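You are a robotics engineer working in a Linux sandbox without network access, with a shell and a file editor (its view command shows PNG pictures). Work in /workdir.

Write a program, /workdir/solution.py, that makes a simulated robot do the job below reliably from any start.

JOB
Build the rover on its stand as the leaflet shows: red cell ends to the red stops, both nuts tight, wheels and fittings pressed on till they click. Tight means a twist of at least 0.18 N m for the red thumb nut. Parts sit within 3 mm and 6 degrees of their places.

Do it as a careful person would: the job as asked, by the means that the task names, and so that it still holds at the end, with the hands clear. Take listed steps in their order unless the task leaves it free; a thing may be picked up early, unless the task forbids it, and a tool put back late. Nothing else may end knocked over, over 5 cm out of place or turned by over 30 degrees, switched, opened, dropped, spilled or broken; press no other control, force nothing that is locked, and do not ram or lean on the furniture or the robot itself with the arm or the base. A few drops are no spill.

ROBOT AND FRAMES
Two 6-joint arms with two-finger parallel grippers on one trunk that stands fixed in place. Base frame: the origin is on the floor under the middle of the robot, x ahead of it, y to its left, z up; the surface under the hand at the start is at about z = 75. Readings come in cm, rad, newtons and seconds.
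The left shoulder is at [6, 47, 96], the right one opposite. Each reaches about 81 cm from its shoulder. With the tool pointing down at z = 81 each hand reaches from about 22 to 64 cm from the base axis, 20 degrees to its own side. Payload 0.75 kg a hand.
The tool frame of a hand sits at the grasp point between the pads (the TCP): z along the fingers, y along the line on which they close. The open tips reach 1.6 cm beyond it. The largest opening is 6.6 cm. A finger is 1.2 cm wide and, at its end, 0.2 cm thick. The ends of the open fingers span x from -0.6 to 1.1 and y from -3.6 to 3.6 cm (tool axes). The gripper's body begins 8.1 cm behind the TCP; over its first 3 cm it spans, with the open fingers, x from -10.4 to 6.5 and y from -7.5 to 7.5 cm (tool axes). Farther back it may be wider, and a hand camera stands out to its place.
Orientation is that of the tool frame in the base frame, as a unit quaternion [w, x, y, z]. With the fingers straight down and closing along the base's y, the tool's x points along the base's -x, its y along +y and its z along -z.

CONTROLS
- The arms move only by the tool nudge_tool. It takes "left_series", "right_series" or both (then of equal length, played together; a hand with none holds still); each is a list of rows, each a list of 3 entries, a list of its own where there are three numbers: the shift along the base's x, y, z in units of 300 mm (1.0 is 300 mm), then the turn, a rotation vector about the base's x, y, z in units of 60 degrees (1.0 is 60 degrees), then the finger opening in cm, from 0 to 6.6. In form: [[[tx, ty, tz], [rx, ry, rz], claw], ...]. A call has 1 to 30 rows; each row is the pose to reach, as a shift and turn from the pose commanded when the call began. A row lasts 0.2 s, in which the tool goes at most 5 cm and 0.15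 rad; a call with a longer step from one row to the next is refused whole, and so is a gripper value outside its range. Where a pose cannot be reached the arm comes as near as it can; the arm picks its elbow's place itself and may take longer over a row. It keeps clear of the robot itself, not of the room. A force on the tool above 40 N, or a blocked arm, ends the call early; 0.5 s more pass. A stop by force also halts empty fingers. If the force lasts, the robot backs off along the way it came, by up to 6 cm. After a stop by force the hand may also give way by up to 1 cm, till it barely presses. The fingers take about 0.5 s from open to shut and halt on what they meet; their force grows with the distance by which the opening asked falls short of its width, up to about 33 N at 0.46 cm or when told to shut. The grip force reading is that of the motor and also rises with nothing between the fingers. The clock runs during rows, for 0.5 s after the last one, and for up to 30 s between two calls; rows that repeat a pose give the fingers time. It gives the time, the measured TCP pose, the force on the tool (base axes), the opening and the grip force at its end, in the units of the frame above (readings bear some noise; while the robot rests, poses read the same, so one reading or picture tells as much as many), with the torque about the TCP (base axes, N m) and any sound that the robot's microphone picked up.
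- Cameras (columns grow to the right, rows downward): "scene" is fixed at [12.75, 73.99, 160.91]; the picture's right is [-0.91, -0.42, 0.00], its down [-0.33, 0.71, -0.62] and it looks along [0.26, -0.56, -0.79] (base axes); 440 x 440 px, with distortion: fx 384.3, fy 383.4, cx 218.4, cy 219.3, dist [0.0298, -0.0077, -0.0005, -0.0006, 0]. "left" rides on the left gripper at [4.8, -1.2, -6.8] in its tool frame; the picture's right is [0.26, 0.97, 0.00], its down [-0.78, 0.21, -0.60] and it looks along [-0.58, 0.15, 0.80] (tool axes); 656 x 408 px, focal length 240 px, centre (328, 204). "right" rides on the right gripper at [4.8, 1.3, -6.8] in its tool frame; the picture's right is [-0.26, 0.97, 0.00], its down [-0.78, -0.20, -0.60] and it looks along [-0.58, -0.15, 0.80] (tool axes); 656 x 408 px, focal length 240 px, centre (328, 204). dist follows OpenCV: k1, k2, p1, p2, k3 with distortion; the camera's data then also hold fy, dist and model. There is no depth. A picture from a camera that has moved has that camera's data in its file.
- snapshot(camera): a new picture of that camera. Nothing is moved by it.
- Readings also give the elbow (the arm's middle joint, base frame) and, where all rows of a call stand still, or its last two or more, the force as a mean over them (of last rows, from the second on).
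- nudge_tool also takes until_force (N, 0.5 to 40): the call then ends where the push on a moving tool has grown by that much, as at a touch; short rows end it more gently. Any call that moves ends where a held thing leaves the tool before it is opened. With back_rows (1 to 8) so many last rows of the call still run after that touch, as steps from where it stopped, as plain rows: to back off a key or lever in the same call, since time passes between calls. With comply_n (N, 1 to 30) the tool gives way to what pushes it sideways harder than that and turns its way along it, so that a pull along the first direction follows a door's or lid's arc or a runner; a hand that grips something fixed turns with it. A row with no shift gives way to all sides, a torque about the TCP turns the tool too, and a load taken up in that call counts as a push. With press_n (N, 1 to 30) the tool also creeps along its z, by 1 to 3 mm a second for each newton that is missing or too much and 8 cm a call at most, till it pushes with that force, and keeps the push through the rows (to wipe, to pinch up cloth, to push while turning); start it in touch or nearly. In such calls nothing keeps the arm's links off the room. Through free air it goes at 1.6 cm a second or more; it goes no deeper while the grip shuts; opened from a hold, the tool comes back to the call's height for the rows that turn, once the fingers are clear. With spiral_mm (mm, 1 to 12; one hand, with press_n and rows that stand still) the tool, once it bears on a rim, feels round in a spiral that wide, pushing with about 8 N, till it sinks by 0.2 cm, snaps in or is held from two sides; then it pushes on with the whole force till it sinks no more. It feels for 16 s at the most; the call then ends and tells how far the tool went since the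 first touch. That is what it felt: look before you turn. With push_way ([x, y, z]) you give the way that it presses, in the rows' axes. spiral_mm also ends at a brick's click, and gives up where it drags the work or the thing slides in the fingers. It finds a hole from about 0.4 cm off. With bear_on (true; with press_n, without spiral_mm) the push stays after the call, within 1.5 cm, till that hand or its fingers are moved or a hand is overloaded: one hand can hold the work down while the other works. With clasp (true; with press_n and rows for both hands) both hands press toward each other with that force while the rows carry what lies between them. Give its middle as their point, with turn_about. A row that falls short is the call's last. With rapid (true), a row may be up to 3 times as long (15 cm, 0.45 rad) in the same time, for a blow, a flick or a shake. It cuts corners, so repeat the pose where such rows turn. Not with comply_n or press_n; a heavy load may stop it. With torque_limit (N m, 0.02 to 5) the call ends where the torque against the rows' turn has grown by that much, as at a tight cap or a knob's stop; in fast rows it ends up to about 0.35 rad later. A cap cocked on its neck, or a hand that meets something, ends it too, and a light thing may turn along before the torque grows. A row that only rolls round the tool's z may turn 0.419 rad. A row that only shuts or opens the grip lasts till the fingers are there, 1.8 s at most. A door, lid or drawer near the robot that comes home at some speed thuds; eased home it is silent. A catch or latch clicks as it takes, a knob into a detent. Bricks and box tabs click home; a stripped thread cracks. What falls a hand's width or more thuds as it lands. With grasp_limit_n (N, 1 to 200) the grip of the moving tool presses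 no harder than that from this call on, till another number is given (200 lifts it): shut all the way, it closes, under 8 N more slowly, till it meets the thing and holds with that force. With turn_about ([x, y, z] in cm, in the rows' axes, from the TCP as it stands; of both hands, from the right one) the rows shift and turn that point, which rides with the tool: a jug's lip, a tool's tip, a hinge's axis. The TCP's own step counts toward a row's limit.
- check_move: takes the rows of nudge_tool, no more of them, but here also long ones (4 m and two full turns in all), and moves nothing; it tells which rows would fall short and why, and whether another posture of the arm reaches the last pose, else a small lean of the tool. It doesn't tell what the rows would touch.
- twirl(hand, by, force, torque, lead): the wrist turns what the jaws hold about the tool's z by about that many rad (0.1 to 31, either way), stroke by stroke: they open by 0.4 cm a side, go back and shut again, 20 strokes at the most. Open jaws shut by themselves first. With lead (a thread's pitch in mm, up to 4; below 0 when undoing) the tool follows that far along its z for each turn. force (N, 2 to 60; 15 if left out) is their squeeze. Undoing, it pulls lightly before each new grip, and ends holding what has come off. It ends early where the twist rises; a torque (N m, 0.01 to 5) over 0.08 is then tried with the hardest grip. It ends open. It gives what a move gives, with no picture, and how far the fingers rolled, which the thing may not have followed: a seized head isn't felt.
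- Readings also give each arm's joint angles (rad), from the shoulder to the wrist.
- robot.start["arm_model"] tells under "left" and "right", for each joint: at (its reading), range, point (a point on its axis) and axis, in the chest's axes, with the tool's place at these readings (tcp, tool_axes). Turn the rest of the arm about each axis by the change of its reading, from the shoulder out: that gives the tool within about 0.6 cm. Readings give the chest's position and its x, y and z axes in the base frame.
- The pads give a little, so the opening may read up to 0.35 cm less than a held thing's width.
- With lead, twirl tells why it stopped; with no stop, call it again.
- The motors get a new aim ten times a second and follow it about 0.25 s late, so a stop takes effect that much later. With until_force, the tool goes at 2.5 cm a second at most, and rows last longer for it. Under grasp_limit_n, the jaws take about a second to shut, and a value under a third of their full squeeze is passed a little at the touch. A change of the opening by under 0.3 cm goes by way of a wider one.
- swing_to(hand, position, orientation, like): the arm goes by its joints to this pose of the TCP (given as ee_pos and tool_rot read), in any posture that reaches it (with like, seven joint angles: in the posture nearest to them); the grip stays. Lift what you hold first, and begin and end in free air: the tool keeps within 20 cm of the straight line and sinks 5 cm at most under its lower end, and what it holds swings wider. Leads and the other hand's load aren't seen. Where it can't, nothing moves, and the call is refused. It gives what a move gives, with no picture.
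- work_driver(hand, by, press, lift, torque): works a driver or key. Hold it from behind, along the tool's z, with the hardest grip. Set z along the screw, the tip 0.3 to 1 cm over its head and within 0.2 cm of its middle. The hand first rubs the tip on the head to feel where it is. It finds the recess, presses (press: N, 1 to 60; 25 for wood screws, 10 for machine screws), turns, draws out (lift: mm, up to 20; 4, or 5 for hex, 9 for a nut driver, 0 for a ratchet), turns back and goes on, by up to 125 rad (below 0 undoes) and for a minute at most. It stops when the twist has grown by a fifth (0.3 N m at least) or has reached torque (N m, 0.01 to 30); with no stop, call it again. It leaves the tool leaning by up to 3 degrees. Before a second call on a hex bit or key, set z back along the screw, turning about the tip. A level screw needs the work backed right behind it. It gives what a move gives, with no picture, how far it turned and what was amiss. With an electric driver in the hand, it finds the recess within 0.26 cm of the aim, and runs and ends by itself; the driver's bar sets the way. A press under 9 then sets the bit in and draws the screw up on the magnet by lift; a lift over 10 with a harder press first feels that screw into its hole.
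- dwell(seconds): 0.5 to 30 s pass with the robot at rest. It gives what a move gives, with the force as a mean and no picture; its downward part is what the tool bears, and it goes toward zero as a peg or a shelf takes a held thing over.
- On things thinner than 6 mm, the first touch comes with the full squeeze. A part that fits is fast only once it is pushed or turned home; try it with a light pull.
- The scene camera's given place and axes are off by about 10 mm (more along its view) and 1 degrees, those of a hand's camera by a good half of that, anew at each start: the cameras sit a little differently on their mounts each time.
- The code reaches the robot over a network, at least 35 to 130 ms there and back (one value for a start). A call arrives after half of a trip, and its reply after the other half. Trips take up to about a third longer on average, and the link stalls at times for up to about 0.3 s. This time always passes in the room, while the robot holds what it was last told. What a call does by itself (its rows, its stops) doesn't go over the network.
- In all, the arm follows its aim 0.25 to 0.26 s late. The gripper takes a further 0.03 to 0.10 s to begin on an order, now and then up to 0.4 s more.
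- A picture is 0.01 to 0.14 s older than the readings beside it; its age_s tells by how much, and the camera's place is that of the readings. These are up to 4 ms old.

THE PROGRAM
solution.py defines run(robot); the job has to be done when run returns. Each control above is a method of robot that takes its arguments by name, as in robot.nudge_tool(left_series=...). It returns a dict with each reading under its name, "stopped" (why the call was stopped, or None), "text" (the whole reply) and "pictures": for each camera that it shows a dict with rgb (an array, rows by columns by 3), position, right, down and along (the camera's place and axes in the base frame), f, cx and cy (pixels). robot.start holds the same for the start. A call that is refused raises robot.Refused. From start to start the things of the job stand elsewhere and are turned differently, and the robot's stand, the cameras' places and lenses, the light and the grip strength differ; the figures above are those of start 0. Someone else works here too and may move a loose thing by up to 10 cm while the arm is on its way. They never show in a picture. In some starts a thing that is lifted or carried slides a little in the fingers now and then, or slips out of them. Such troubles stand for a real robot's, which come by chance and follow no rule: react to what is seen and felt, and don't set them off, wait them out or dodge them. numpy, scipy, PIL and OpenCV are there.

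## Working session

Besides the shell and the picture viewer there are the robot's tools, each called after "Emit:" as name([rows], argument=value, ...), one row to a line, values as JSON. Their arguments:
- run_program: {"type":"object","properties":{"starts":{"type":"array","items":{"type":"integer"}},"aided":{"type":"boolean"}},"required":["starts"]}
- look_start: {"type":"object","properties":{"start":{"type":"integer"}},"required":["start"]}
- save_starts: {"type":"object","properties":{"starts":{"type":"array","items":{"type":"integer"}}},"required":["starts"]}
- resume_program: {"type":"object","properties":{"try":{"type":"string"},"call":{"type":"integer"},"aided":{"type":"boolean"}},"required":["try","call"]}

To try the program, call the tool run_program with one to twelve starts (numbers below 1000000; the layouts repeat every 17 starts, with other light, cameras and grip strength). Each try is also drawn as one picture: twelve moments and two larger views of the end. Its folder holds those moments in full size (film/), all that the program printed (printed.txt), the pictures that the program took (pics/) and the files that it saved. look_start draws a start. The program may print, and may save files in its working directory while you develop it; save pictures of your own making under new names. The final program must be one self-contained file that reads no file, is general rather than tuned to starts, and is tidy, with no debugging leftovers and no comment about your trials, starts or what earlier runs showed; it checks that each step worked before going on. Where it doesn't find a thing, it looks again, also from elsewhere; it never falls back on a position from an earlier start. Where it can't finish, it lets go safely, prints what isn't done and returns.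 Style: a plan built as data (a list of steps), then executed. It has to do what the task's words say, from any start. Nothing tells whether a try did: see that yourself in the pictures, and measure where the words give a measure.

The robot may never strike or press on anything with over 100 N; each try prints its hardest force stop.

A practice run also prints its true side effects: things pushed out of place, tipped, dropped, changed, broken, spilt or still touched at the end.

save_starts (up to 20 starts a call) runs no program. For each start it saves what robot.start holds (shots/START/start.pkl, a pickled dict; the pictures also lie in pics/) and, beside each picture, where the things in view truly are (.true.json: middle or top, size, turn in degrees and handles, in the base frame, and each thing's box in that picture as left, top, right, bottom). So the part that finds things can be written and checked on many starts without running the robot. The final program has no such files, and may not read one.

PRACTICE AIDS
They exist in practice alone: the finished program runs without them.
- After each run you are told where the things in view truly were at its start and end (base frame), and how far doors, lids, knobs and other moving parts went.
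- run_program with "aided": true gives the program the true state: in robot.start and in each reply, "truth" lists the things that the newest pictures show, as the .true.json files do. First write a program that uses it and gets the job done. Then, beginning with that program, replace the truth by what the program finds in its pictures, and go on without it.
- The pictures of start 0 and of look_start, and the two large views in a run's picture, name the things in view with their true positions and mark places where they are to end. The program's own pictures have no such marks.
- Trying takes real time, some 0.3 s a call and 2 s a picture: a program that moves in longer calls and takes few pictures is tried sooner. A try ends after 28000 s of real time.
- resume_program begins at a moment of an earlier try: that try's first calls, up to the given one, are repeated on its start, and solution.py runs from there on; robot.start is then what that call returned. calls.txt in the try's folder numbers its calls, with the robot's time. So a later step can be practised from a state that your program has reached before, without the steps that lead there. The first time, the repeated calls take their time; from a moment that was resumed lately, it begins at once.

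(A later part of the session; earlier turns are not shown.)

```bash
cd /workdir; cat src/h_skills.py
```

```text
# ---------------------------------------------------------------- looking, taking and setting down

SMALL = NUT, SENSOR, BOARD, BUMPER, LIDAR
PARKED = {"left": pose((30, 52, 104)) @ DOWN, "right": pose((30, -48, 104)) @ DOWN}

# Places (x, y), headings and leans from which each hand looks the table over.
SURVEY = {"left": ((41, 46, 0, -8), (33, 62, 0, -8), (31, 30, -10, -8), (45, 27, -15, 0), (33, 10, -20, -8)),
          "right": ((44, -4, 25, -5), (42, -16, 10, -8), (31, -14, 10, -8), (53, -22, 10, 12))}
# Distances, slants and swings from which a lost thing is looked for.
OUTLOOKS = (29, 12, 0), (25, 33, 55), (25, 33, -55), (35, 20, 0), (22, 10, 25), (24, 40, 0)
MID_AIR = "the other hand"


class Hemmed(Trouble):
    """No grip will do for a thing as it lies."""


def distinct(kind, poses):
    """Some poses of a thing, less those that are much like an earlier one."""
    out, axes = [], [2] if kind.round else [0, 1, 2]
    for where in poses:
        if not any(norm(carry(where, kind.middle) - carry(other, kind.middle)) < 0.6
                   and (where[:3, axes] * other[:3, axes]).sum(0).min() > 0.99 for other in out):
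            out.append(where)
    return out


class Workshop:
    """Both arms and the world: finds things, takes them and carries them."""

    def __init__(self, robot):
        self.robot, self.world = robot, World()
        self.arms = {side: Arm(robot, self.world.filter, side) for side in ("left", "right")}
        self.slots, self.clutter, self.last_grip = [], [], None
        self.shunned = {kind: np.zeros(2 * len(GRIPS[kind])) for kind in KIT}

    def holder(self, thing):
        return next((arm for arm in self.arms.values() if arm.held is thing), None)

    def obstacles(self, near=None, without=None):
        """Points on all that isn't held; close together around some place."""
        out = [self.world.chart.easel, np.zeros((1, 3)), *self.clutter]
        for thing in self.world.things:
            if thing is not without and not self.holder(thing):
                out.append(carry(thing.pose, thing.kind.coarse))
                if near is not None and norm(thing.middle - near) < thing.kind.size + 7:
                    fine = carry(thing.pose, thing.kind.fine)
                    out.append(fine[np.linalg.norm(fine - near, axis=1) < 7])
        return np.concatenate(out)

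    def travel(self, arm, target, opening=None):
        """Takes a hand to a pose by a clear way, after getting the other one out of the way."""
        for other in self.arms.values():
            if other is not arm and other.held is None and min(norm((other.pose - end)[:2, 3]) for end in (target, arm.pose)) < 36 \
                    and norm((other.pose - PARKED[other.side])[:3, 3]) > 5:
                other.go(plan_way(other, PARKED[other.side], self.obstacles()))
        path = plan_way(arm, target, self.obstacles())
        arm.claw = arm.claw if opening is None else opening
        arm.go(path)

    def look(self, arm, *first):
        """Takes a picture and measures some things in it; returns it with what came of each."""
        view = arm.snapshot()
        if arm.held is None and arm.gap > 6.4 and arm.calibrations < 5:
            arm.calibrations += arm.calibrate(view) > 0.62
        return view, *[self.world.observe(arm, view, thing) for thing in first]

    def view_from(self, arm, point, distance, slant=10, swing=0):
        """A reachable tool pose from which the camera has a point in its free middle field."""
        away = point - arm.linkage.shoulder
        for lean in range(slant, 70, 6):
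            tool = rot_z(np.arctan2(away[1], away[0]) + swing * DEG) @ rot_y((16 - lean) * DEG) @ DOWN
            sight = tool[:3, :3] @ unit([-0.3, -0.13 * arm.linkage.sign, 1])
            tool[:3, 3] = point - distance * sight - tool[:3, :3] @ arm.lens.local[:3, 3]
            if strain(arm.tool.joints_for(tool)) < 2:
                return tool
        return None

    def sweep(self, arm, tool, kinds, every_rest=False, least=SURE):
        """Looks from a pose: measures the known things and seeks some kinds."""
        self.travel(arm, self.within_reach(arm, tool), WIDEST)
        view = self.look(arm)[0]
        for kind in sorted(KIT, key=lambda kind: (kind.count > 1 and arm.side == "right" and not self.linked(), KIT.index(kind))):
            unseen = [thing for thing in self.world.of(kind) if not self.world.observe(arm, view, thing)]
            if kind.count > 1 and arm.side == "right" and not self.linked():
                continue
            if kind in kinds or any(exposure(view, kind, thing.pose)[2] > 0.5 for thing in unseen):
                self.world.discover(arm, view, kind, range(len(kind.rests) if every_rest else 1), least)
        arm.aim(view)
        self.world.chart.add(view)
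        return view

    def confirm(self, kinds):
        """Takes a close look at the things of some kinds that only one picture has shown, and forgets those that aren't there."""
        for thing in [thing for thing in self.world.things if thing.kind in kinds and not thing.fitted]:
            found = thing.credit < 1.15 and thing in self.world.things and self.look_at(thing.middle, 16 + thing.kind.size, 20, 15)
            if found:
                view = self.sweep(*found, [thing.kind], True)
                if thing in self.world.things and thing not in view.seen and exposure(view, thing.kind, thing.pose)[2] > 0.5:
                    self.world.things.remove(thing)

    def linked(self):
        """Whether it is known how the two arms stand to each other."""
        left, right = self.arms.values()
        return np.trace(right.tool.doubt(left.tool, np.array([45, 0, TABLE]))[1][:2, :2]) < 1.0

    def lacking(self, credit=0.0):
        return [kind for kind in KIT if sum(thing.credit > credit for thing in self.world.of(kind)) < kind.count]

    def survey(self):
        """Finds the whole kit."""
        for side, views in SURVEY.items():
            arm = self.arms[side]
            for stand in self.world.of(STAND)[:1] * (side == "right"):
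                for distance in (30, 36, 42):
                    tool = self.view_from(arm, stand.middle, distance, 30)
                    if tool is not None and not self.linked():
                        self.sweep(arm, tool, [])
            for x, y, yaw, lean in views:
                self.sweep(arm, pose((x, y, 98)) @ rot_z(yaw * DEG) @ rot_y(-lean * DEG) @ DOWN, self.lacking(1.6))
        self.world.chart.find_easel()
        self.confirm(KIT)
        for kind in self.lacking():
            self.seek(kind)
        if not self.world.of(STAND):
            raise Trouble("the stand isn't to be found")
        for kind in KIT:
            for thing in sorted(self.world.of(kind), key=lambda thing: -thing.credit)[kind.count:]:
                self.world.things.remove(thing)

    def look_at(self, point, distance, slant=10, swing=0):
        """The nearest free arm that can look at a point, and the tool's pose for that."""
        for arm in sorted(self.arms.values(), key=lambda arm: norm(arm.linkage.shoulder - point)):
            tool = self.view_from(arm, point, distance, slant, swing)
            if tool is not None and arm.held is None and min(*clearance(tool, WIDEST, self.obstacles()), *headroom(tool, WIDEST)) > 1.9:
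                return arm, tool
        return None

    def hinted(self, kind):
        """Close views of the free places where the pictures hinted most at some kind of thing."""
        hints = [(quality, carry(where, kind.middle)) for quality, other, where in self.world.hints
                 if other is kind and not self.world.overlapping(kind, where)]
        places = []
        for _, middle in sorted(hints, key=lambda hint: -sum(quality ** 2 for quality, near in hints if norm(near - hint[1]) < 2)):
            if all(norm(middle - place) > 5 for place in places):
                places.append(middle)
        return [(place, 19 + kind.size, 25, 0) for place in places[:4]]

    def seek(self, kind, lowest=LIKELY):
        """Looks for missing things: where they were hinted at, then all over the table, then with a lower bar."""
        table = [(np.array([x, y, TABLE]), 28, 20, swing) for swing in (0, 40) for x in (58, 36)
                 for y in ((-30, -12, 6, 24, 42, 60, 76) if x > 40 else (76, 60, 42, 24, 6, -12, -30))]
        for views, least in ((None, SURE), (table, SURE), (None, lowest)):
            for view in views or self.hinted(kind):
                found = self.look_at(*view) if kind in self.lacking() else None
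                if found:
                    self.sweep(*found, [kind], True, least)
                    self.confirm([kind] * (least == SURE and kind not in self.lacking()))

    def relocate(self, arm, view, thing):
        """Seeks a thing on the table near where it was; tells if it was found."""
        for candidate in self.world.nearby(arm, view, thing, False):
            rivals = self.world.overlapping(thing.kind, candidate.found.pose)
            if candidate.quality > SURE and not any(rival in view.seen for rival in rivals):
                self.world.adopt(arm, view, thing, candidate, True)
                return True
        return False

    def weigh(self, views, thing, guess):
        """How well a guess at a thing's pose suits some views, and its fit in the last one that shows it."""
        kind, fits = thing.kind, []
        for view in views:
            fits += filter(None, [self.world.refit(view, thing, guess, spread(0.45, 4))])
        rivals = [rival for rival in self.world.overlapping(kind, guess) if rival is not thing and any(rival in view.seen for view in views)]
        if not fits or any(rival.kind is kind for rival in rivals):
            return 0, None
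        return sum(found.quality for found in fits) / max(len(fits), 1.3) - 0.15 * bool(rivals), fits[-1]

    def recover(self, thing):
        """Finds a thing that isn't where it was, by the pose that best suits pictures from several places.

        A doubtful find counts only once the whole table has been searched."""
        kind, aim, views, rated = thing.kind, thing.middle * [1, 1, 0] + TABLE * UP, [], []
        bars = (0.64, LIKELY) if thing.sought else (0.66, 0.66)
        for outlook, least in zip(OUTLOOKS, (np.inf, SURE, SURE - 0.04, SURE - 0.08, *bars)):
            found = self.look_at(aim, *outlook)
            if not found:
                continue
            self.travel(*found, WIDEST)
            arm, view = found[0], self.look(found[0])[0]
            if not thing.lost and self.world.observe(arm, view, thing, SURE - 0.06):
                return
            views.append(view)
            fresh = sorted(self.world.nearby(arm, view, thing, True), key=lambda candidate: -candidate.quality)
            guesses = distinct(kind, [candidate.found.pose for candidate in [best for _, best in rated[:3]] + fresh])[:9]
            guesses += [twin for guess in guesses[:4] for twin in kind.twins(guess)]
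            rated = sorted(filter(lambda entry: entry[0], (self.weigh(views, thing, guess) for guess in guesses)), key=lambda entry: -entry[0])
            for merit, best in rated[:1]:
                if merit > least and best.camera is view.camera:
                    self.world.adopt(arm, view, thing, best, True, True)
                    thing.lost = False
                    return
                aim = carry(best.found.pose, kind.middle) if merit > LIKELY else aim
        self.world.things.remove(thing)
        self.seek(kind, LIKELY if thing.sought else SURE)
        if kind in self.lacking():
            thing.lost = thing.sought = True
            self.world.things.append(thing)
        raise Trouble(f"the {kind.name} isn't where it was")

    def costs(self, kind, where, without, run_up=None):
        """Costs and tool poses, for each arm and grip, of holding a thing at some pose."""
        middle = carry(where, kind.middle)
        obstacles = self.obstacles(middle, without)
        obstacles = obstacles[np.linalg.norm(obstacles - middle, axis=1) < 30]
        found = [hand_pose(arm, kind, grip, where, obstacles, run_up) for arm in self.arms.values() for grip in GRIPS[kind]]
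        costs, tools = np.array([cost for cost, _ in found]), [tool for _, tool in found]
        for k, tool in enumerate(tools):
            if tool is not None and headroom(tool, WIDEST)[1] < 2.6:
                costs[k] += self.world.chart.grazing(tool, WIDEST)
        return costs + self.shunned[kind], tools

    def bare_spots(self, thing):
        """A few places with room for a thing, away from the stand and handy for the left arm."""
        cells, room = Chart.CELLS, self.world.chart.room()
        for other in self.world.things:
            if other is not thing:
                reach = 15.5 if other.kind is STAND else min(other.kind.size, 6)
                room = np.minimum(room, np.linalg.norm((cells - other.middle)[..., :2], axis=2) - reach)
        away = np.linalg.norm((cells - self.arms["left"].linkage.shoulder)[..., :2], axis=2)
        merit = np.where((room > 0.7 * thing.kind.size + 1) & (cells[..., 0] > 28), np.minimum(room, 6) - np.abs(away - 42) / 5, -np.inf)
        spots = []
        while len(spots) < 5 and merit.max() > -2:
            spots.append(cells.reshape(-1, 3)[merit.argmax()] + 0.2 * UP)
            merit[np.linalg.norm(cells - spots[-1], axis=2) < 8] = -np.inf
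        return spots

    def resting_places(self, thing):
        """Poses in which a thing could be set down; what can roll goes only between the tray's ridges."""
        kind, obstacles, out = thing.kind, self.obstacles(without=thing), []
        rest = kind.rests[kind is ANTENNA]
        rolls = kind.round and abs(rest[2, 2]) < 0.5
        options = []
        for spot, yaw in self.slots + [(spot, 0) for spot in self.bare_spots(thing) if not rolls]:
            if rolls:
                options += [(spot, yaw - np.arctan2(rest[1, 2], rest[0, 2]) + k * PI) for k in range(2)]
            else:
                options += [(spot, k * PI / 6) for k in range(1 if kind.round else 12)]
        for spot, yaw in options:
            where = pose(spot) @ rot_z(yaw) @ pose(-carry(rest, kind.pivot) * [1, 1, 0]) @ rest
            near = obstacles[np.linalg.norm(obstacles - spot, axis=1) < kind.size + 4]
            if not len(near) or kind.hull.distance(carry(inv(where), near)).min() > 1.0:
                out.append(where)
        return out

    def relays(self, thing, goal_costs, aside=False):
        """For each arm and grip: the cost of going on to a goal by way of the table, and where the thing is set down first."""
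        stand = self.world.of(STAND)[0]
        places = [where for where in self.resting_places(thing) if not aside or norm(where[:2, 3] - stand.middle[:2]) > 18]
        if not places:
            return goal_costs + np.inf, [None] * len(goal_costs)
        table = np.array([self.costs(thing.kind, where, thing)[0] for where in places])
< truncated lines 265-274 >
...(grip.width), (np.inf, None)
        points = np.r_[hand.coarse, hand.fine[hand.fine[:, 2] > -2]]
        for lean, roll in itertools.product((40, 55, 70), range(0, 360, 45)):
            tool = pose((37, 0, 94)) @ rot_z(giver.linkage.sign * 75 * DEG) @ rot_y(-lean * DEG) @ DOWN @ rot_z(roll * DEG)
            for other, cost in zip(GRIPS[kind], further + strain(giver.tool.joints_for(tool))):
                if cost + 1 < best[0] and other.tool[:3, 2] @ grip.tool[:3, 2] < 0.5:
                    cost += hand_pose(taker, kind, other, tool @ inv(grip.tool), carry(tool, points))[0]
                    best = min(best, (cost, tool), key=lambda entry: entry[0])
        return best

    def route(self, thing, goal_costs, aside=False):
        """The first leg of the cheapest way to a goal: arm, grip, tool pose, and where the thing goes first, if anywhere."""
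        kind, arms, count = thing.kind, list(self.arms.values()), len(GRIPS[thing.kind])
        costs, tools = self.costs(kind, thing.pose, thing)
        costs = np.where(np.repeat([arm.held is thing for arm in arms], count), np.inf, costs)
        total, stops = costs + goal_costs + (np.inf if aside else 0), [None] * len(costs)
        if total.min() > 6.5 and (thing.parent is None or self.holder(thing)) and np.isfinite(costs.min()):
            further, places = self.relays(thing, goal_costs, aside)
            if (costs + further).min() < total.min():
                total, stops = costs + further, places
            if np.isinf(total.min()) and thing.parent is None and not aside:
                stops = [MID_AIR] * len(costs)
                for k in np.argsort(costs)[:min(np.isfinite(costs).sum(), 8)]:
                    total[k] = costs[k] + self.meeting(kind, arms[k // count], GRIPS[kind][k % count], np.minimum(goal_costs, further))[0]
        if np.isinf(total.min()):
            raise Hemmed(f"no grip takes the {kind.name} to its place")
        k = total.argmin()
        self.last_grip = kind, k
        return arms[k // count], GRIPS[kind][k % count], tools[k], stops[k]

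    def take(self, thing, arm, grip, tool):
        """Grips a thing; tells False if a closer look shows that it lies otherwise than planned for."""
        kind, planned = thing.kind, thing.pose
        for back, opening in ((7, WIDEST), (kind.size / 3 + 1.8, max(grip.opening, min(WIDEST, grip.width + 2.5)))):
            aim = self.stand_off(arm, self.grip_pose(thing, grip, tool), back)
            if back == 7:
                self.travel(arm, aim, opening)
            else:
                arm.claw = opening
                arm.line(aim)
            view, seen = self.look(arm, thing)
            if thing.parent is not None:
                if not seen and not self.world.observe(arm, view, thing, 0.3, [(0, 0), (0.3, 3)]):
                    raise Trouble(f"the {kind.name} isn't seen")
            elif back == 7 and seen:
                self.world.check_ends(arm, view, thing)
            elif not (seen or self.relocate(arm, view, thing) or self.world.observe(arm, view, thing, 0.3)):
                self.recover(thing)
                return False
            axes = [2] if kind.round else [0, 1, 2]
            if norm(carry(planned, kind.middle) - thing.middle) > 2.5 or (planned[:3, axes] * thing.pose[:3, axes]).sum(0).min() < 0.985:
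                return False
        aim = self.grip_pose(thing, grip, tool)
        arm.claw = grip.opening
        near = aim @ shift(z=-min(back, 2.0))
        arm.line(near)
        arm.settle(near, 0.12, aim[:3, 2])
        arm.line(aim, stride=0.7)
        arm.settle(aim, 0.14)
        if norm(arm.miss(aim)) > 0.9:
            thing.lost = thing.parent is None and not thing.fitted
            raise Trouble(f"the fingers don't get round the {kind.name}")
        self.note_spot(thing)
        arm.heard = ""
        arm.jaws(0)
        loose, excess = thing.parent is None and not thing.fitted, arm.gap - grip.width
        if not -0.57 < excess < (0.08 if loose else 0.33):
            arm.jaws(grip.opening)
            arm.line(aim @ shift(z=-4))
            if loose and 0 < excess < 0.7:
                self.note_rim(aim, grip)
            thing.loosen(spread(0.5, 8))
            thing.lost = loose
            raise Trouble(f"the fingers don't close on the {kind.name} alone")
        thing.attach(arm.tool, spread(0.15, 3))
        arm.held, arm.grip = thing, grip
        return True

    def stand_off(self, arm, tool, back):
        """A pose some way back along the fingers, raised till the hand's body has room."""
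        obstacles = self.obstacles()
        poses = [self.within_reach(arm, shift(z=rise) @ tool @ shift(z=-back)) for rise in (0, 1, 2, 3.5, 5)]
        needed = min(1.8, clearance(tool, WIDEST, obstacles)[1])
        return next((out for out in poses if clearance(out, WIDEST, obstacles)[1] >= needed - 0.2), poses[0])

    def roofed(self, thing, where):
        """Whether some of the rover hangs over a thing at some pose."""
        rover = [carry(other.pose, other.kind.coarse) for other in self.world.things if other.fitted and other is not thing]
        above = np.concatenate([np.zeros((1, 3))] + [points - height * UP for points in rover for height in (1, 2.5, 4)])
        above = above[above[:, 2] > carry(where, thing.kind.middle)[2]]
        return thing.kind.hull.distance(carry(inv(where), above)).min(initial=9) < 0.5

    def lift(self, arm, from_table):
        """Raises the held thing, after drawing it out from under the rover if need be."""
        thing, obstacles = arm.held, self.obstacles()
        if from_table and thing.kind in SMALL and self.roofed(thing, thing.pose):
            steps = [pose(length * rot_z(k * PI / 4)[:3, 0] + 0.3 * UP) for length in (1.5, 3, 4.5) for k in range(8)]
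            steps = [step for step in steps if not self.roofed(thing, step @ thing.pose)]
            rooms = [way_room(arm, arm.tool.joints_for(between(arm.pose, step @ arm.pose, 1, 1)), obstacles, 0).min() for step in steps]
            if steps:
                arm.line(self.within_reach(arm, steps[np.minimum(rooms, 0.3).argmax()] @ arm.pose), stride=0.7)
        arm.line(self.within_reach(arm, shift(z=3.5) @ arm.pose))

    @staticmethod
    def grip_pose(thing, grip, like):
        """The tool's pose for a grip, turned about a round thing's axis so as to be like another pose."""
        if not thing.kind.round:
            return thing.pose @ grip.tool
        return nearest_spin(thing.pose, like @ inv(grip.tool)) @ grip.tool

    @staticmethod
    def within_reach(arm, tool):
        """A pose, drawn toward the shoulder as far as the arm needs."""
        inward = unit((arm.linkage.shoulder - tool[:3, 3]) * [1, 1, 0])
        for _ in range(12):
            if arm.tool.joints_for(tool)[2] + arm.tool.offsets[2] > CRANK + 0.22:
                break
            tool = pose(0.4 * inward) @ tool
        return tool

    def note_spot(self, thing):
        """Remembers where a thing is taken from, and the slot or the bare floor that it leaves."""
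        kind, where, chart = thing.kind, thing.pose, self.world.chart
        if thing.taken_from is None and kind in (MOTOR, CELL, WHEEL) and abs(where[2, 2]) < 0.2:
            self.slots.append((np.r_[carry(where, kind.pivot)[:2], TABLE + 0.45], np.arctan2(where[1, 2], where[0, 2])))
        if thing.taken_from is None and kind is CHASSIS:
            chart.bare[chart.cell(carry(where, kind.fine * 0.9))] = True
        if thing.parent is None and (thing.taken_from is None or carry(where, kind.hull.corners)[:, 2].min() < TABLE + 1.2):
            thing.taken_from = where

    def note_rim(self, tool, grip):
        """Remembers that something low, like a tray's rim, runs by one of the open fingers of a tool."""
        along = unit(np.cross(tool[:3, 1], UP))
        tips = carry(tool, TIP + np.outer(SIGNS, Y) * (grip.opening / 2 + 0.1))
        self.clutter.append(np.array([tip + a * along + b * UP for tip in tips for a in np.arange(-3, 3.1, 0.4) for b in (0, 0.4, 0.8)]))

    def holds(self, arm, view=None):
        """Measures the held thing anew, as it may have slid; tells if it was seen."""
        return self.world.observe(arm, view or self.look(arm)[0], arm.held, 0.2, [(0.05, 1), (0.3, 7), (0.6, 14)])

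    @staticmethod
    def check_grip(arm):
        """Notes a thing that has slipped out as lost, somewhere under the hand."""
        thing = arm.held
        if thing is not None and arm.gap < 0.5 * arm.grip.width - 0.1:
            thing.attach(None, spread(0.1, 2))
            arm.held = None
            if not thing.fitted:
                thing.local[2, 3] -= thing.middle[2] - TABLE - 1
                thing.lost = True
            raise Trouble(f"the {thing.kind.name} slipped out")

    def check_hold(self, arm, *others):
        """Measures the held thing and some others; tells which of these were seen."""
        self.check_grip(arm)
        view = self.look(arm)[0]
        seen = [self.world.observe(arm, view, other, 0.45) for other in others]
        if not self.holds(arm, view):
            raise Trouble(f"the {arm.held.kind.name} isn't seen in the fingers")
        return view, *seen

    def in_sight(self, arm, tool, thing):
        """What share of a thing the camera would show from a tool pose, past the hand and its load."""
        lens = Lens(tool @ arm.lens.local, middle=(328, 204), shape=(408, 656))
        lens.blockers = placed(fingers(arm.gap) + knuckles(arm.gap), tool)
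        load = [] if arm.held is None else placed(arm.held.kind.solids, tool @ arm.held.local)
        return exposure(lens, thing.kind, thing.pose, load)[2] * np.isfinite(strain(arm.tool.joints_for(tool)))

    def peek(self, arm, over, base):
        """Measures a thing that the load would hide from a pose by looking past the load."""
        obstacles, options = self.obstacles(), []
        for aside, k in itertools.product((7, 11, 15, 19), range(8)):
            tool = pose(aside * rot_z(k * PI / 4)[:3, 0] + 3 * UP) @ over
            if way_room(arm, [arm.tool.joints_for(tool)], obstacles)[0] > 1.5:
                options.append((min(self.in_sight(arm, tool, base), 0.8) - 0.015 * aside, tool))
        seen = None
        for _, tool in sorted(options, key=lambda option: -option[0])[:3]:
            self.travel(arm, tool)
            seen = self.check_hold(arm, base)[1]
            if seen:
                return
        if seen is False or np.trace(base.doubt(arm.tool)[1][:2, :2]) > 0.4 ** 2:
            raise Trouble(f"the {base.kind.name} isn't seen")

    def let_go(self, arm, parent=None):
        """Opens the fingers and draws the hand back."""
        arm.held.attach(parent, spread(0.1, 2))
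        arm.held = None
        arm.jaws(arm.grip.opening)
        arm.line(self.stand_off(arm, arm.pose, 4.5))

    def set_down(self, arm, where):
        """Lays the held thing down; from a little higher if it can't be seen how that sits in the fingers."""
        thing = arm.held
        tool = hand_pose(arm, thing.kind, arm.grip, where, self.obstacles(carry(where, thing.kind.middle)))[1]
        tool = self.hand_for(arm, where, arm.pose) if tool is None else tool
        self.travel(arm, self.within_reach(arm, shift(z=3) @ tool))
        self.check_grip(arm)
        sure = self.holds(arm)
        arm.line(shift(z=1.2) @ self.hand_for(arm, where, tool))
        arm.settle(shift(z=1.2) @ self.hand_for(arm, where, tool), 0.1 if thing.kind is ANTENNA else 0.25, UP)
        arm.bear(shift(z=-0.2 if sure else 0.4) @ self.hand_for(arm, where, tool))
        self.let_go(arm)
        thing.loosen(spread(0.2, 3))
        thing.lost = not sure

    @staticmethod
    def hand_for(arm, where, like):
        """The tool's pose that gives the held thing some pose."""
        thing = arm.held
        return (nearest_spin(where, like @ thing.local) if thing.kind.round else where) @ inv(thing.local)

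    def hand_over(self, giver, goal_costs):
        """Holds a thing out between the arms till the other hand has it; returns that hand, and where it is to set the thing down."""
        thing, sign = giver.held, giver.linkage.sign
        hand = Thing(self.world.filter, hand_kind(giver.grip.width))
        if giver.grip is OFFER:
            tool = pose((36, 0, 90)) @ rot_z(sign * 75 * DEG - np.arctan2(*OFFER.tool[1::-1, 2])) @ OFFER.tool
        else:
            tool = self.meeting(thing.kind, giver, giver.grip, np.minimum(goal_costs, self.relays(thing, goal_costs)[0]))[1]
        if tool is None:
            raise Trouble(f"the other hand can't take the {thing.kind.name}")
        self.travel(giver, tool)
        self.check_hold(giver)
        hand.reset(giver.tool, np.eye(4), spread(0.01, 0.1))
        self.world.things.append(hand)
        try:
            arm, grip, tool, relay = self.route(thing, goal_costs)
            if not self.take(thing, arm, grip, tool):
                raise Trouble(f"the {thing.kind.name} has shifted in the fingers")
        finally:
            self.world.things.remove(hand)
        giver.held = None
        giver.jaws(max(giver.grip.opening, 3))
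        giver.line(giver.pose @ shift(z=-9))
        return arm, relay

    def free(self, thing):
        """Lays aside the loose neighbour that leaves the fingers no room at a thing; tells if there was one."""
        things = self.world.things
        for other in sorted(things, key=lambda other: norm(other.middle - thing.middle))[1:4]:
            if other.parent is None and not other.fitted and other.kind.size < 6:
                self.world.things = [each for each in things if each is not other]
                cost = self.costs(thing.kind, thing.pose, thing)[0].min()
                self.world.things = things
                if cost < min(self.costs(thing.kind, thing.pose, thing)[0].min() - 3, 20):
                    self.fetch(other, np.zeros(2 * len(GRIPS[other.kind])), True)
                    return True
        return False

    def fetch(self, thing, goal_costs, aside=False):
        """Gets a thing into a hand that suits a goal, by way of the table or the other hand where need be; or lays it aside."""
        for _ in range(10):
            if thing.lost:
                self.recover(thing)
            from_table = thing.parent is None
            try:
                arm, grip, tool, relay = self.route(thing, goal_costs, aside)
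            except Hemmed:
                if aside or not from_table or not self.free(thing):
                    thing.lost = from_table
                    raise
                continue
            if self.take(thing, arm, grip, tool):
                self.lift(arm, from_table)
                if relay is MID_AIR:
                    arm, relay = self.hand_over(arm, goal_costs)
                if relay is not None:
                    self.set_down(arm, relay)
                if relay is None or aside:
                    return arm
        raise Trouble(f"the {thing.kind.name} couldn't be taken")
```

```bash
cd /workdir; sed -n 255,280p src/h_skills.py; cat src/d_robot.py; cat src/f_arm.py; cat src/j_run.py
```

```text
                out.append(where)
        return out

    def relays(self, thing, goal_costs, aside=False):
        """For each arm and grip: the cost of going on to a goal by way of the table, and where the thing is set down first."""
        stand = self.world.of(STAND)[0]
        places = [where for where in self.resting_places(thing) if not aside or norm(where[:2, 3] - stand.middle[:2]) > 18]
        if not places:
            return goal_costs + np.inf, [None] * len(goal_costs)
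        table = np.array([self.costs(thing.kind, where, thing)[0] for where in places])
        onward = (table + goal_costs).min(1)
        for _ in range(2):
            onward = np.minimum(onward, (table + (table + onward[:, None]).min(0) + 2.5).min(1))
        sums = table + onward[:, None] + 2
        return sums.min(0), [places[k] for k in sums.argmin(0)]

    def meeting(self, kind, giver, grip, further):
        """The cheapest way to hold a thing out for the other hand, whose grips have some further costs: cost and tool pose."""
        taker, further = next((arm, costs) for arm, costs in zip(self.arms.values(), further.reshape(2, -1)) if arm is not giver)
        hand, best = hand_kind(grip.width), (np.inf, None)
        points = np.r_[hand.coarse, hand.fine[hand.fine[:, 2] > -2]]
        for lean, roll in itertools.product((40, 55, 70), range(0, 360, 45)):
            tool = pose((37, 0, 94)) @ rot_z(giver.linkage.sign * 75 * DEG) @ rot_y(-lean * DEG) @ DOWN @ rot_z(roll * DEG)
            for other, cost in zip(GRIPS[kind], further + strain(giver.tool.joints_for(tool))):
                if cost + 1 < best[0] and other.tool[:3, 2] @ grip.tool[:3, 2] < 0.5:
                    cost += hand_pose(taker, kind, other, tool @ inv(grip.tool), carry(tool, points))[0]


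# ---------------------------------------------------------------- the robot's build

LOWEST = np.array([-3.054, -1.815, 0.035, -3.054, -1.833, -3.054])
HIGHEST = np.array([3.054, 1.222, 3.107, 3.054, 2.199, 3.054])
SPARE = np.array([0.1, 0.025, 0.1, 0.1, 0.1, 0.1])
UPPER_ARM, FOREARM, WRIST = np.array([5.955, 0, 30.0]), 30.0, 19.97
CRANK = np.arctan2(UPPER_ARM[0], UPPER_ARM[2])
WIDEST, TIP = 6.6, np.array([0.28, 0, 1.6])
DOWN = np.diag([-1.0, 1, -1, 1])


class Linkage:
    """The joints of one arm."""

    def __init__(self, side):
        self.sign = -1 if side == "left" else 1
        self.shoulder = np.array([6, -47.0 * self.sign, 96])

    def frames(self, q):
        """The frames of the six joints and of the tool."""
        s = self.sign
        out = [pose(self.shoulder) @ rot_z(s * q[0])]
        for link in (rot_y(q[1]), pose(UPPER_ARM) @ rot_y(q[2]), shift(z=FOREARM) @ rot_z(s * q[3]),
                     rot_y(q[4]), rot_z(s * q[5]), shift(z=WRIST)):
            out.append(out[-1] @ link)
        return np.array(out)

    def tool(self, q):
        return self.frames(q)[6]

    def jacobian(self, q):
        frames = self.frames(q)
        axes = frames[np.arange(6), :3, [2, 1, 1, 2, 1, 2]] * np.array([self.sign, 1, 1, self.sign, 1, self.sign])[:, None]
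        return np.r_[np.cross(axes, frames[6, :3, 3] - frames[:6, :3, 3]).T, axes.T]

    def joints(self, tools):
        """Joint angles for one or many tool poses; the elbow is straight for those out of reach."""
        wrist = tools[..., :3, 3] - WRIST * tools[..., :3, 2] - self.shoulder
        swing, out, up = np.arctan2(wrist[..., 1], wrist[..., 0]), np.hypot(wrist[..., 0], wrist[..., 1]), wrist[..., 2]
        upper = norm(UPPER_ARM)
        elbow = np.arccos(np.clip((out ** 2 + up ** 2 - upper ** 2 - FOREARM ** 2) / (2 * upper * FOREARM), -1, 1))
        lift = np.arctan2(out, up) - np.arctan2(FOREARM * np.sin(elbow), upper + FOREARM * np.cos(elbow))
        c, s, cp, sp = np.cos(swing), np.sin(swing), np.cos(lift + elbow), np.sin(lift + elbow)
        forearm = np.stack([np.stack(row, -1) for row in ((c * cp, s * cp, -sp), (-s, c, 0 * c), (c * sp, s * sp, cp))], -2)
        hand = forearm @ tools[..., :3, :3]
        return np.stack([self.sign * swing, lift - CRANK, elbow + CRANK,
                         self.sign * np.arctan2(hand[..., 1, 2], hand[..., 0, 2]),
                         np.arccos(np.clip(hand[..., 2, 2], -1, 1)),
                         self.sign * np.arctan2(hand[..., 2, 1], -hand[..., 2, 0])], -1)


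def strain(q):
    """How awkward postures are; infinite near a joint's stop, a straight elbow or wrist, or the robot's chest."""
    room = (np.minimum(q - LOWEST, HIGHEST - q) - SPARE).min(-1)
    elbow, wrist = q[..., 2] - CRANK, q[..., 4]
    ahead = np.cos(q[..., 0]) * (norm(UPPER_ARM) * np.sin(q[..., 1] + CRANK) + FOREARM * np.sin(q[..., 1] + q[..., 2]))
    cost = 2 * ramp(elbow, 0.9, 0.3) ** 2 + 2.5 * ramp(wrist, 0.7, 0.13) ** 4 + ramp(room, 0.3, 0) ** 2 + ramp(ahead, 19, 15.5)
    return np.where((room > 0) & (elbow > 0.3) & (wrist > 0.13) & (ahead > 15.5), cost, np.inf)


def finger(side, gap, zs):
    """The piece of a finger between two heights along the tool."""
    corners = []
    for z in zs:
        back = TIP[2] - z
        corners += [(x, side * (gap / 2 + y), z) for x in (-0.22 - 0.359 * back, 0.79 + 0.193 * back)
                    for y in (0.098 * back, 0.1 + 0.456 * back)]
    return Solid(corners, "black")


def fingers(gap, zs=(TIP[2], -4.6)):
    return [finger(s, gap, zs) for s in SIGNS]


def knuckles(gap):
    return [box((-3.2, 2.5), (s * (gap / 2 + 0.4), s * (gap / 2 + 3.1)), (-8.1, -4.4), "black") for s in SIGNS]


# Crossbar, counterpart of the camera, camera and wrist.
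HAND_BODY = [box((-3.2, 3.0), (-7.5, 7.5), (-12, -8.1), "black"), box((-10.4, -3), (-2.4, 2.4), (-13.3, -8.1), "black"),
             box((3, 6.5), (-2.7, 2.7), (-10, -5.4), "black"), box((-4, 4), (-4, 4), (-23, -12), "black")]


# ---------------------------------------------------------------- moving an arm

class Trouble(Exception):
    """Something didn't go as planned; the step may be tried anew."""


class Arm(Eye):
    """Moves by joint readings. Friction leaves each joint behind its command, so the rows lead by that much."""

    PLAY = np.array([4.5, 3.0, 5.8, 1.1, 0.7, 3.0]) / 1000
    PLAY_PER_CM = np.array([0, 0.17, 0, 0, 0, 0]) / 1000
    SAG = np.array([0, 19.0, 8.4, 0.5, 2.0, -1.3]) / 1000
    SCATTER = np.array([2.0, 2.0, 3.0, 2.5, 3.0, 3.0]) / 1000
    STIFFNESS = np.array([170, 190, 175, 50, 50, 15.0])

    def __init__(self, robot, estimator, side):
        self.robot = robot
        super().__init__(estimator, side, robot.start)
        self.claw, self.held, self.grip, self.heard = WIDEST, None, None, ""
        self.command, self.sag, self.sag_doubt, self.adrift = self.joints - self.SAG, self.SAG, np.full(6, 0.012 ** 2), False

    @property
    def joints(self):
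        return self.tool.joints

    @property
    def pose(self):
        return self.tool.pose

    @property
    def clicked(self):
        """Whether a part was heard to snap in, and not to pop out since."""
        return self.heard.rfind("snap") > self.heard.rfind("pop")

    def take(self, reply):
        super().take(reply)
        self.force, self.torque = (np.array(reply[self.side + name]) for name in ("_contact_force", "_torque"))

    def call(self, control, **arguments):
        reply = getattr(self.robot, control)(**arguments)
        self.take(reply)
        self.heard += " " + str(reply.get("heard") or "")
        return reply

    def send(self, commands):
        """Leads the commanded joints through some postures; tells why the arm stopped early, if it did."""
        tools, commands = [self.linkage.tool(self.command)], np.clip(commands, LOWEST + 0.002, HIGHEST - 0.002)
        for command in commands:
            tools += list(between(tools[-1], self.linkage.tool(command), 4.9, 0.147))
        while len(tools) > 1:
            rows = []
            for tool in tools[1:31]:
                step = step_between(tools[0], tool)
                if norm(step[3:]) > 2.8:
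                    break
                rows.append([(step[:3] / 30).tolist(), (step[3:] * 3 / PI).tolist(), float(self.claw)])
            reply = self.call("nudge_tool", **{self.side + "_series": rows})
            stopped = reply["stopped"] or next((key for key in reply if "out of reach" in key), None)
            if stopped:
                self.command = self.joints if reply["stopped"] else self.linkage.joints(tools[len(rows)])
                self.sag, self.sag_doubt, self.adrift = self.SAG, np.full(6, 0.025 ** 2), True
                return stopped
            tools = tools[len(rows):]
        self.command = commands[-1]
        return None

    def play(self, posture):
        tool = self.linkage.tool(posture)
        return self.PLAY + self.PLAY_PER_CM * norm((tool[:3, 3] - 12 * tool[:3, 2] - self.linkage.shoulder)[:2])

    def follow(self, path, push=None):
        """Goes through postures, one a row. With push (N, base axes) it is taken to end in touch."""
        lead, last, commands, before = np.zeros(6), self.joints, [], self.joints
        for posture in path:
            moving = np.abs(posture - last) > 0.0009
            lead, last = np.where(moving, np.sign(posture - last), lead), np.where(moving, posture, last)
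            extra = 0 if push is None else self.linkage.jacobian(posture)[:3].T @ push / 100 / self.STIFFNESS
            commands.append(posture - self.sag + lead * self.play(posture) + extra)
        stopped = self.send(commands + commands[-1:])
        travel = np.abs(self.joints - before)
        self.sag_doubt = self.sag_doubt + (0.02 * travel.max()) ** 2 + 0.0009 ** 2
        if not stopped and push is None:
            off = self.joints - self.command - self.sag + lead * self.play(path[-1])
            off += (lead == 0) * np.sign(off) * self.play(path[-1])
            gain = ((lead != 0) | (travel > 0.004)) / (1 + self.SCATTER ** 2 / self.sag_doubt)
            self.learn(self.sag + gain * off, travel.max() > 0.25)
            self.sag_doubt = (1 - gain) * self.sag_doubt
        return stopped

    def learn(self, sag, far):
        """Takes in how the joints lag. After a long move, an odd lag means that the command isn't where it was thought to be."""
        if far and (self.adrift or np.abs(sag - self.SAG).max() > 0.036):
            self.command, sag, self.adrift = self.command + sag - self.SAG, self.SAG, False
        self.sag = np.clip(sag, self.SAG - 0.06, self.SAG + 0.06)

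    def postures(self, tools):
        path = self.tool.joints_for(tools)
        if (path < LOWEST).any() or (path > HIGHEST).any() or (path[:, 2] + self.tool.offsets[2] < CRANK + 0.05).any() \
                or np.abs(np.diff(np.r_[[self.joints], path], axis=0)).max() > 1:
            raise Trouble("a pose is out of reach")
        return path

    def go(self, path, push=None):
        stopped = self.follow(path, push)
        if stopped:
            raise Trouble(f"the {self.side} arm stopped: {stopped}")

    def line(self, target, stride=1.5):
        """Goes straight to a pose through free air."""
        self.go(self.postures(between(self.pose, target, stride, 0.1)))

    def bear(self, *targets, push=(0, 0, 0)):
        """Goes slowly through poses where it may touch something."""
        legs = [between(start, end, 0.3, 0.05) for start, end in zip((self.pose, *targets), targets)]
        self.go(self.postures(np.concatenate(legs)), push)

    def miss(self, target, point=TIP):
        return carry(target, point) - carry(self.pose, point)

    def settle(self, target, tolerance, along=None, point=TIP):
        """Corrects the pose till a point of the hand is near its aim or meets something; along one direction it may be farther off."""
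        sag = self.sag
        for attempt in range(12):
            miss = self.miss(target, point)
            if attempt and max(-self.force @ unit(miss), norm(self.force) - 6) > 8:
                self.sag = sag
                self.relax()
                return
            if along is not None:
                miss -= 0.7 * along * (miss @ along)
            if norm(miss) < tolerance * (1 + attempt / 12) and norm(step_between(self.pose, target)[3:]) < 0.7 * DEG:
                return
            self.line(target)

    def jaws(self, opening):
        self.claw = float(np.clip(opening, 0, WIDEST))
        self.send([self.command])

    def relax(self):
        """Takes the command back to where the arm is, so that it no longer pushes."""
        self.send([self.joints - self.sag])

    def snapshot(self):
        return self.view(self.robot.snapshot(camera=self.side)["pictures"][self.side])


# ---------------------------------------------------------------- the plan

def steps(seats):
    """The steps that fit some parts: what each is called, what does it, and with what."""
    out = []
    for seat in seats:
        out.append((f"fit the {seat.name}", Builder.mount, [seat]))
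        if seat.hold == "screws":
            out.append((f"tighten the {seat.name}", Builder.screw, [seat]))
    return out


PLAN = [
    ("find the kit", Builder.survey, []),
    ("make room round the stand", Builder.arrange, []),
    *steps(SEATS[:7]),
    ("make room round the chassis", Builder.clear, []),
    *steps(SEATS[7:]),
    ("look the rover over", Builder.inspect, []),
]
ATTEMPTS = 6


def attempt(builder, name, action, arguments):
    """Does something; tells if it went without trouble."""
    try:
        action(builder, *arguments)
        return True
    except (Trouble, builder.robot.Refused) as trouble:
        print(f"{name}: {trouble}")
        return False


def carry_out(builder, step):
    """Does a step, regrouping and trying anew after trouble; tells if it is done."""
    for number in range(ATTEMPTS):
        if attempt(builder, *step):
            return True
        any(attempt(builder, "regroup", Builder.regroup, [number > 0]) for _ in range(3))
    return False


def run(robot):
    builder = Builder(robot)
    left = list(itertools.dropwhile(functools.partial(carry_out, builder), PLAN))
    carry_out(builder, ("park the hands", Builder.park, []))
    print("not done: " + ", ".join(name for name, _, _ in left) if left else "the rover is built")
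```

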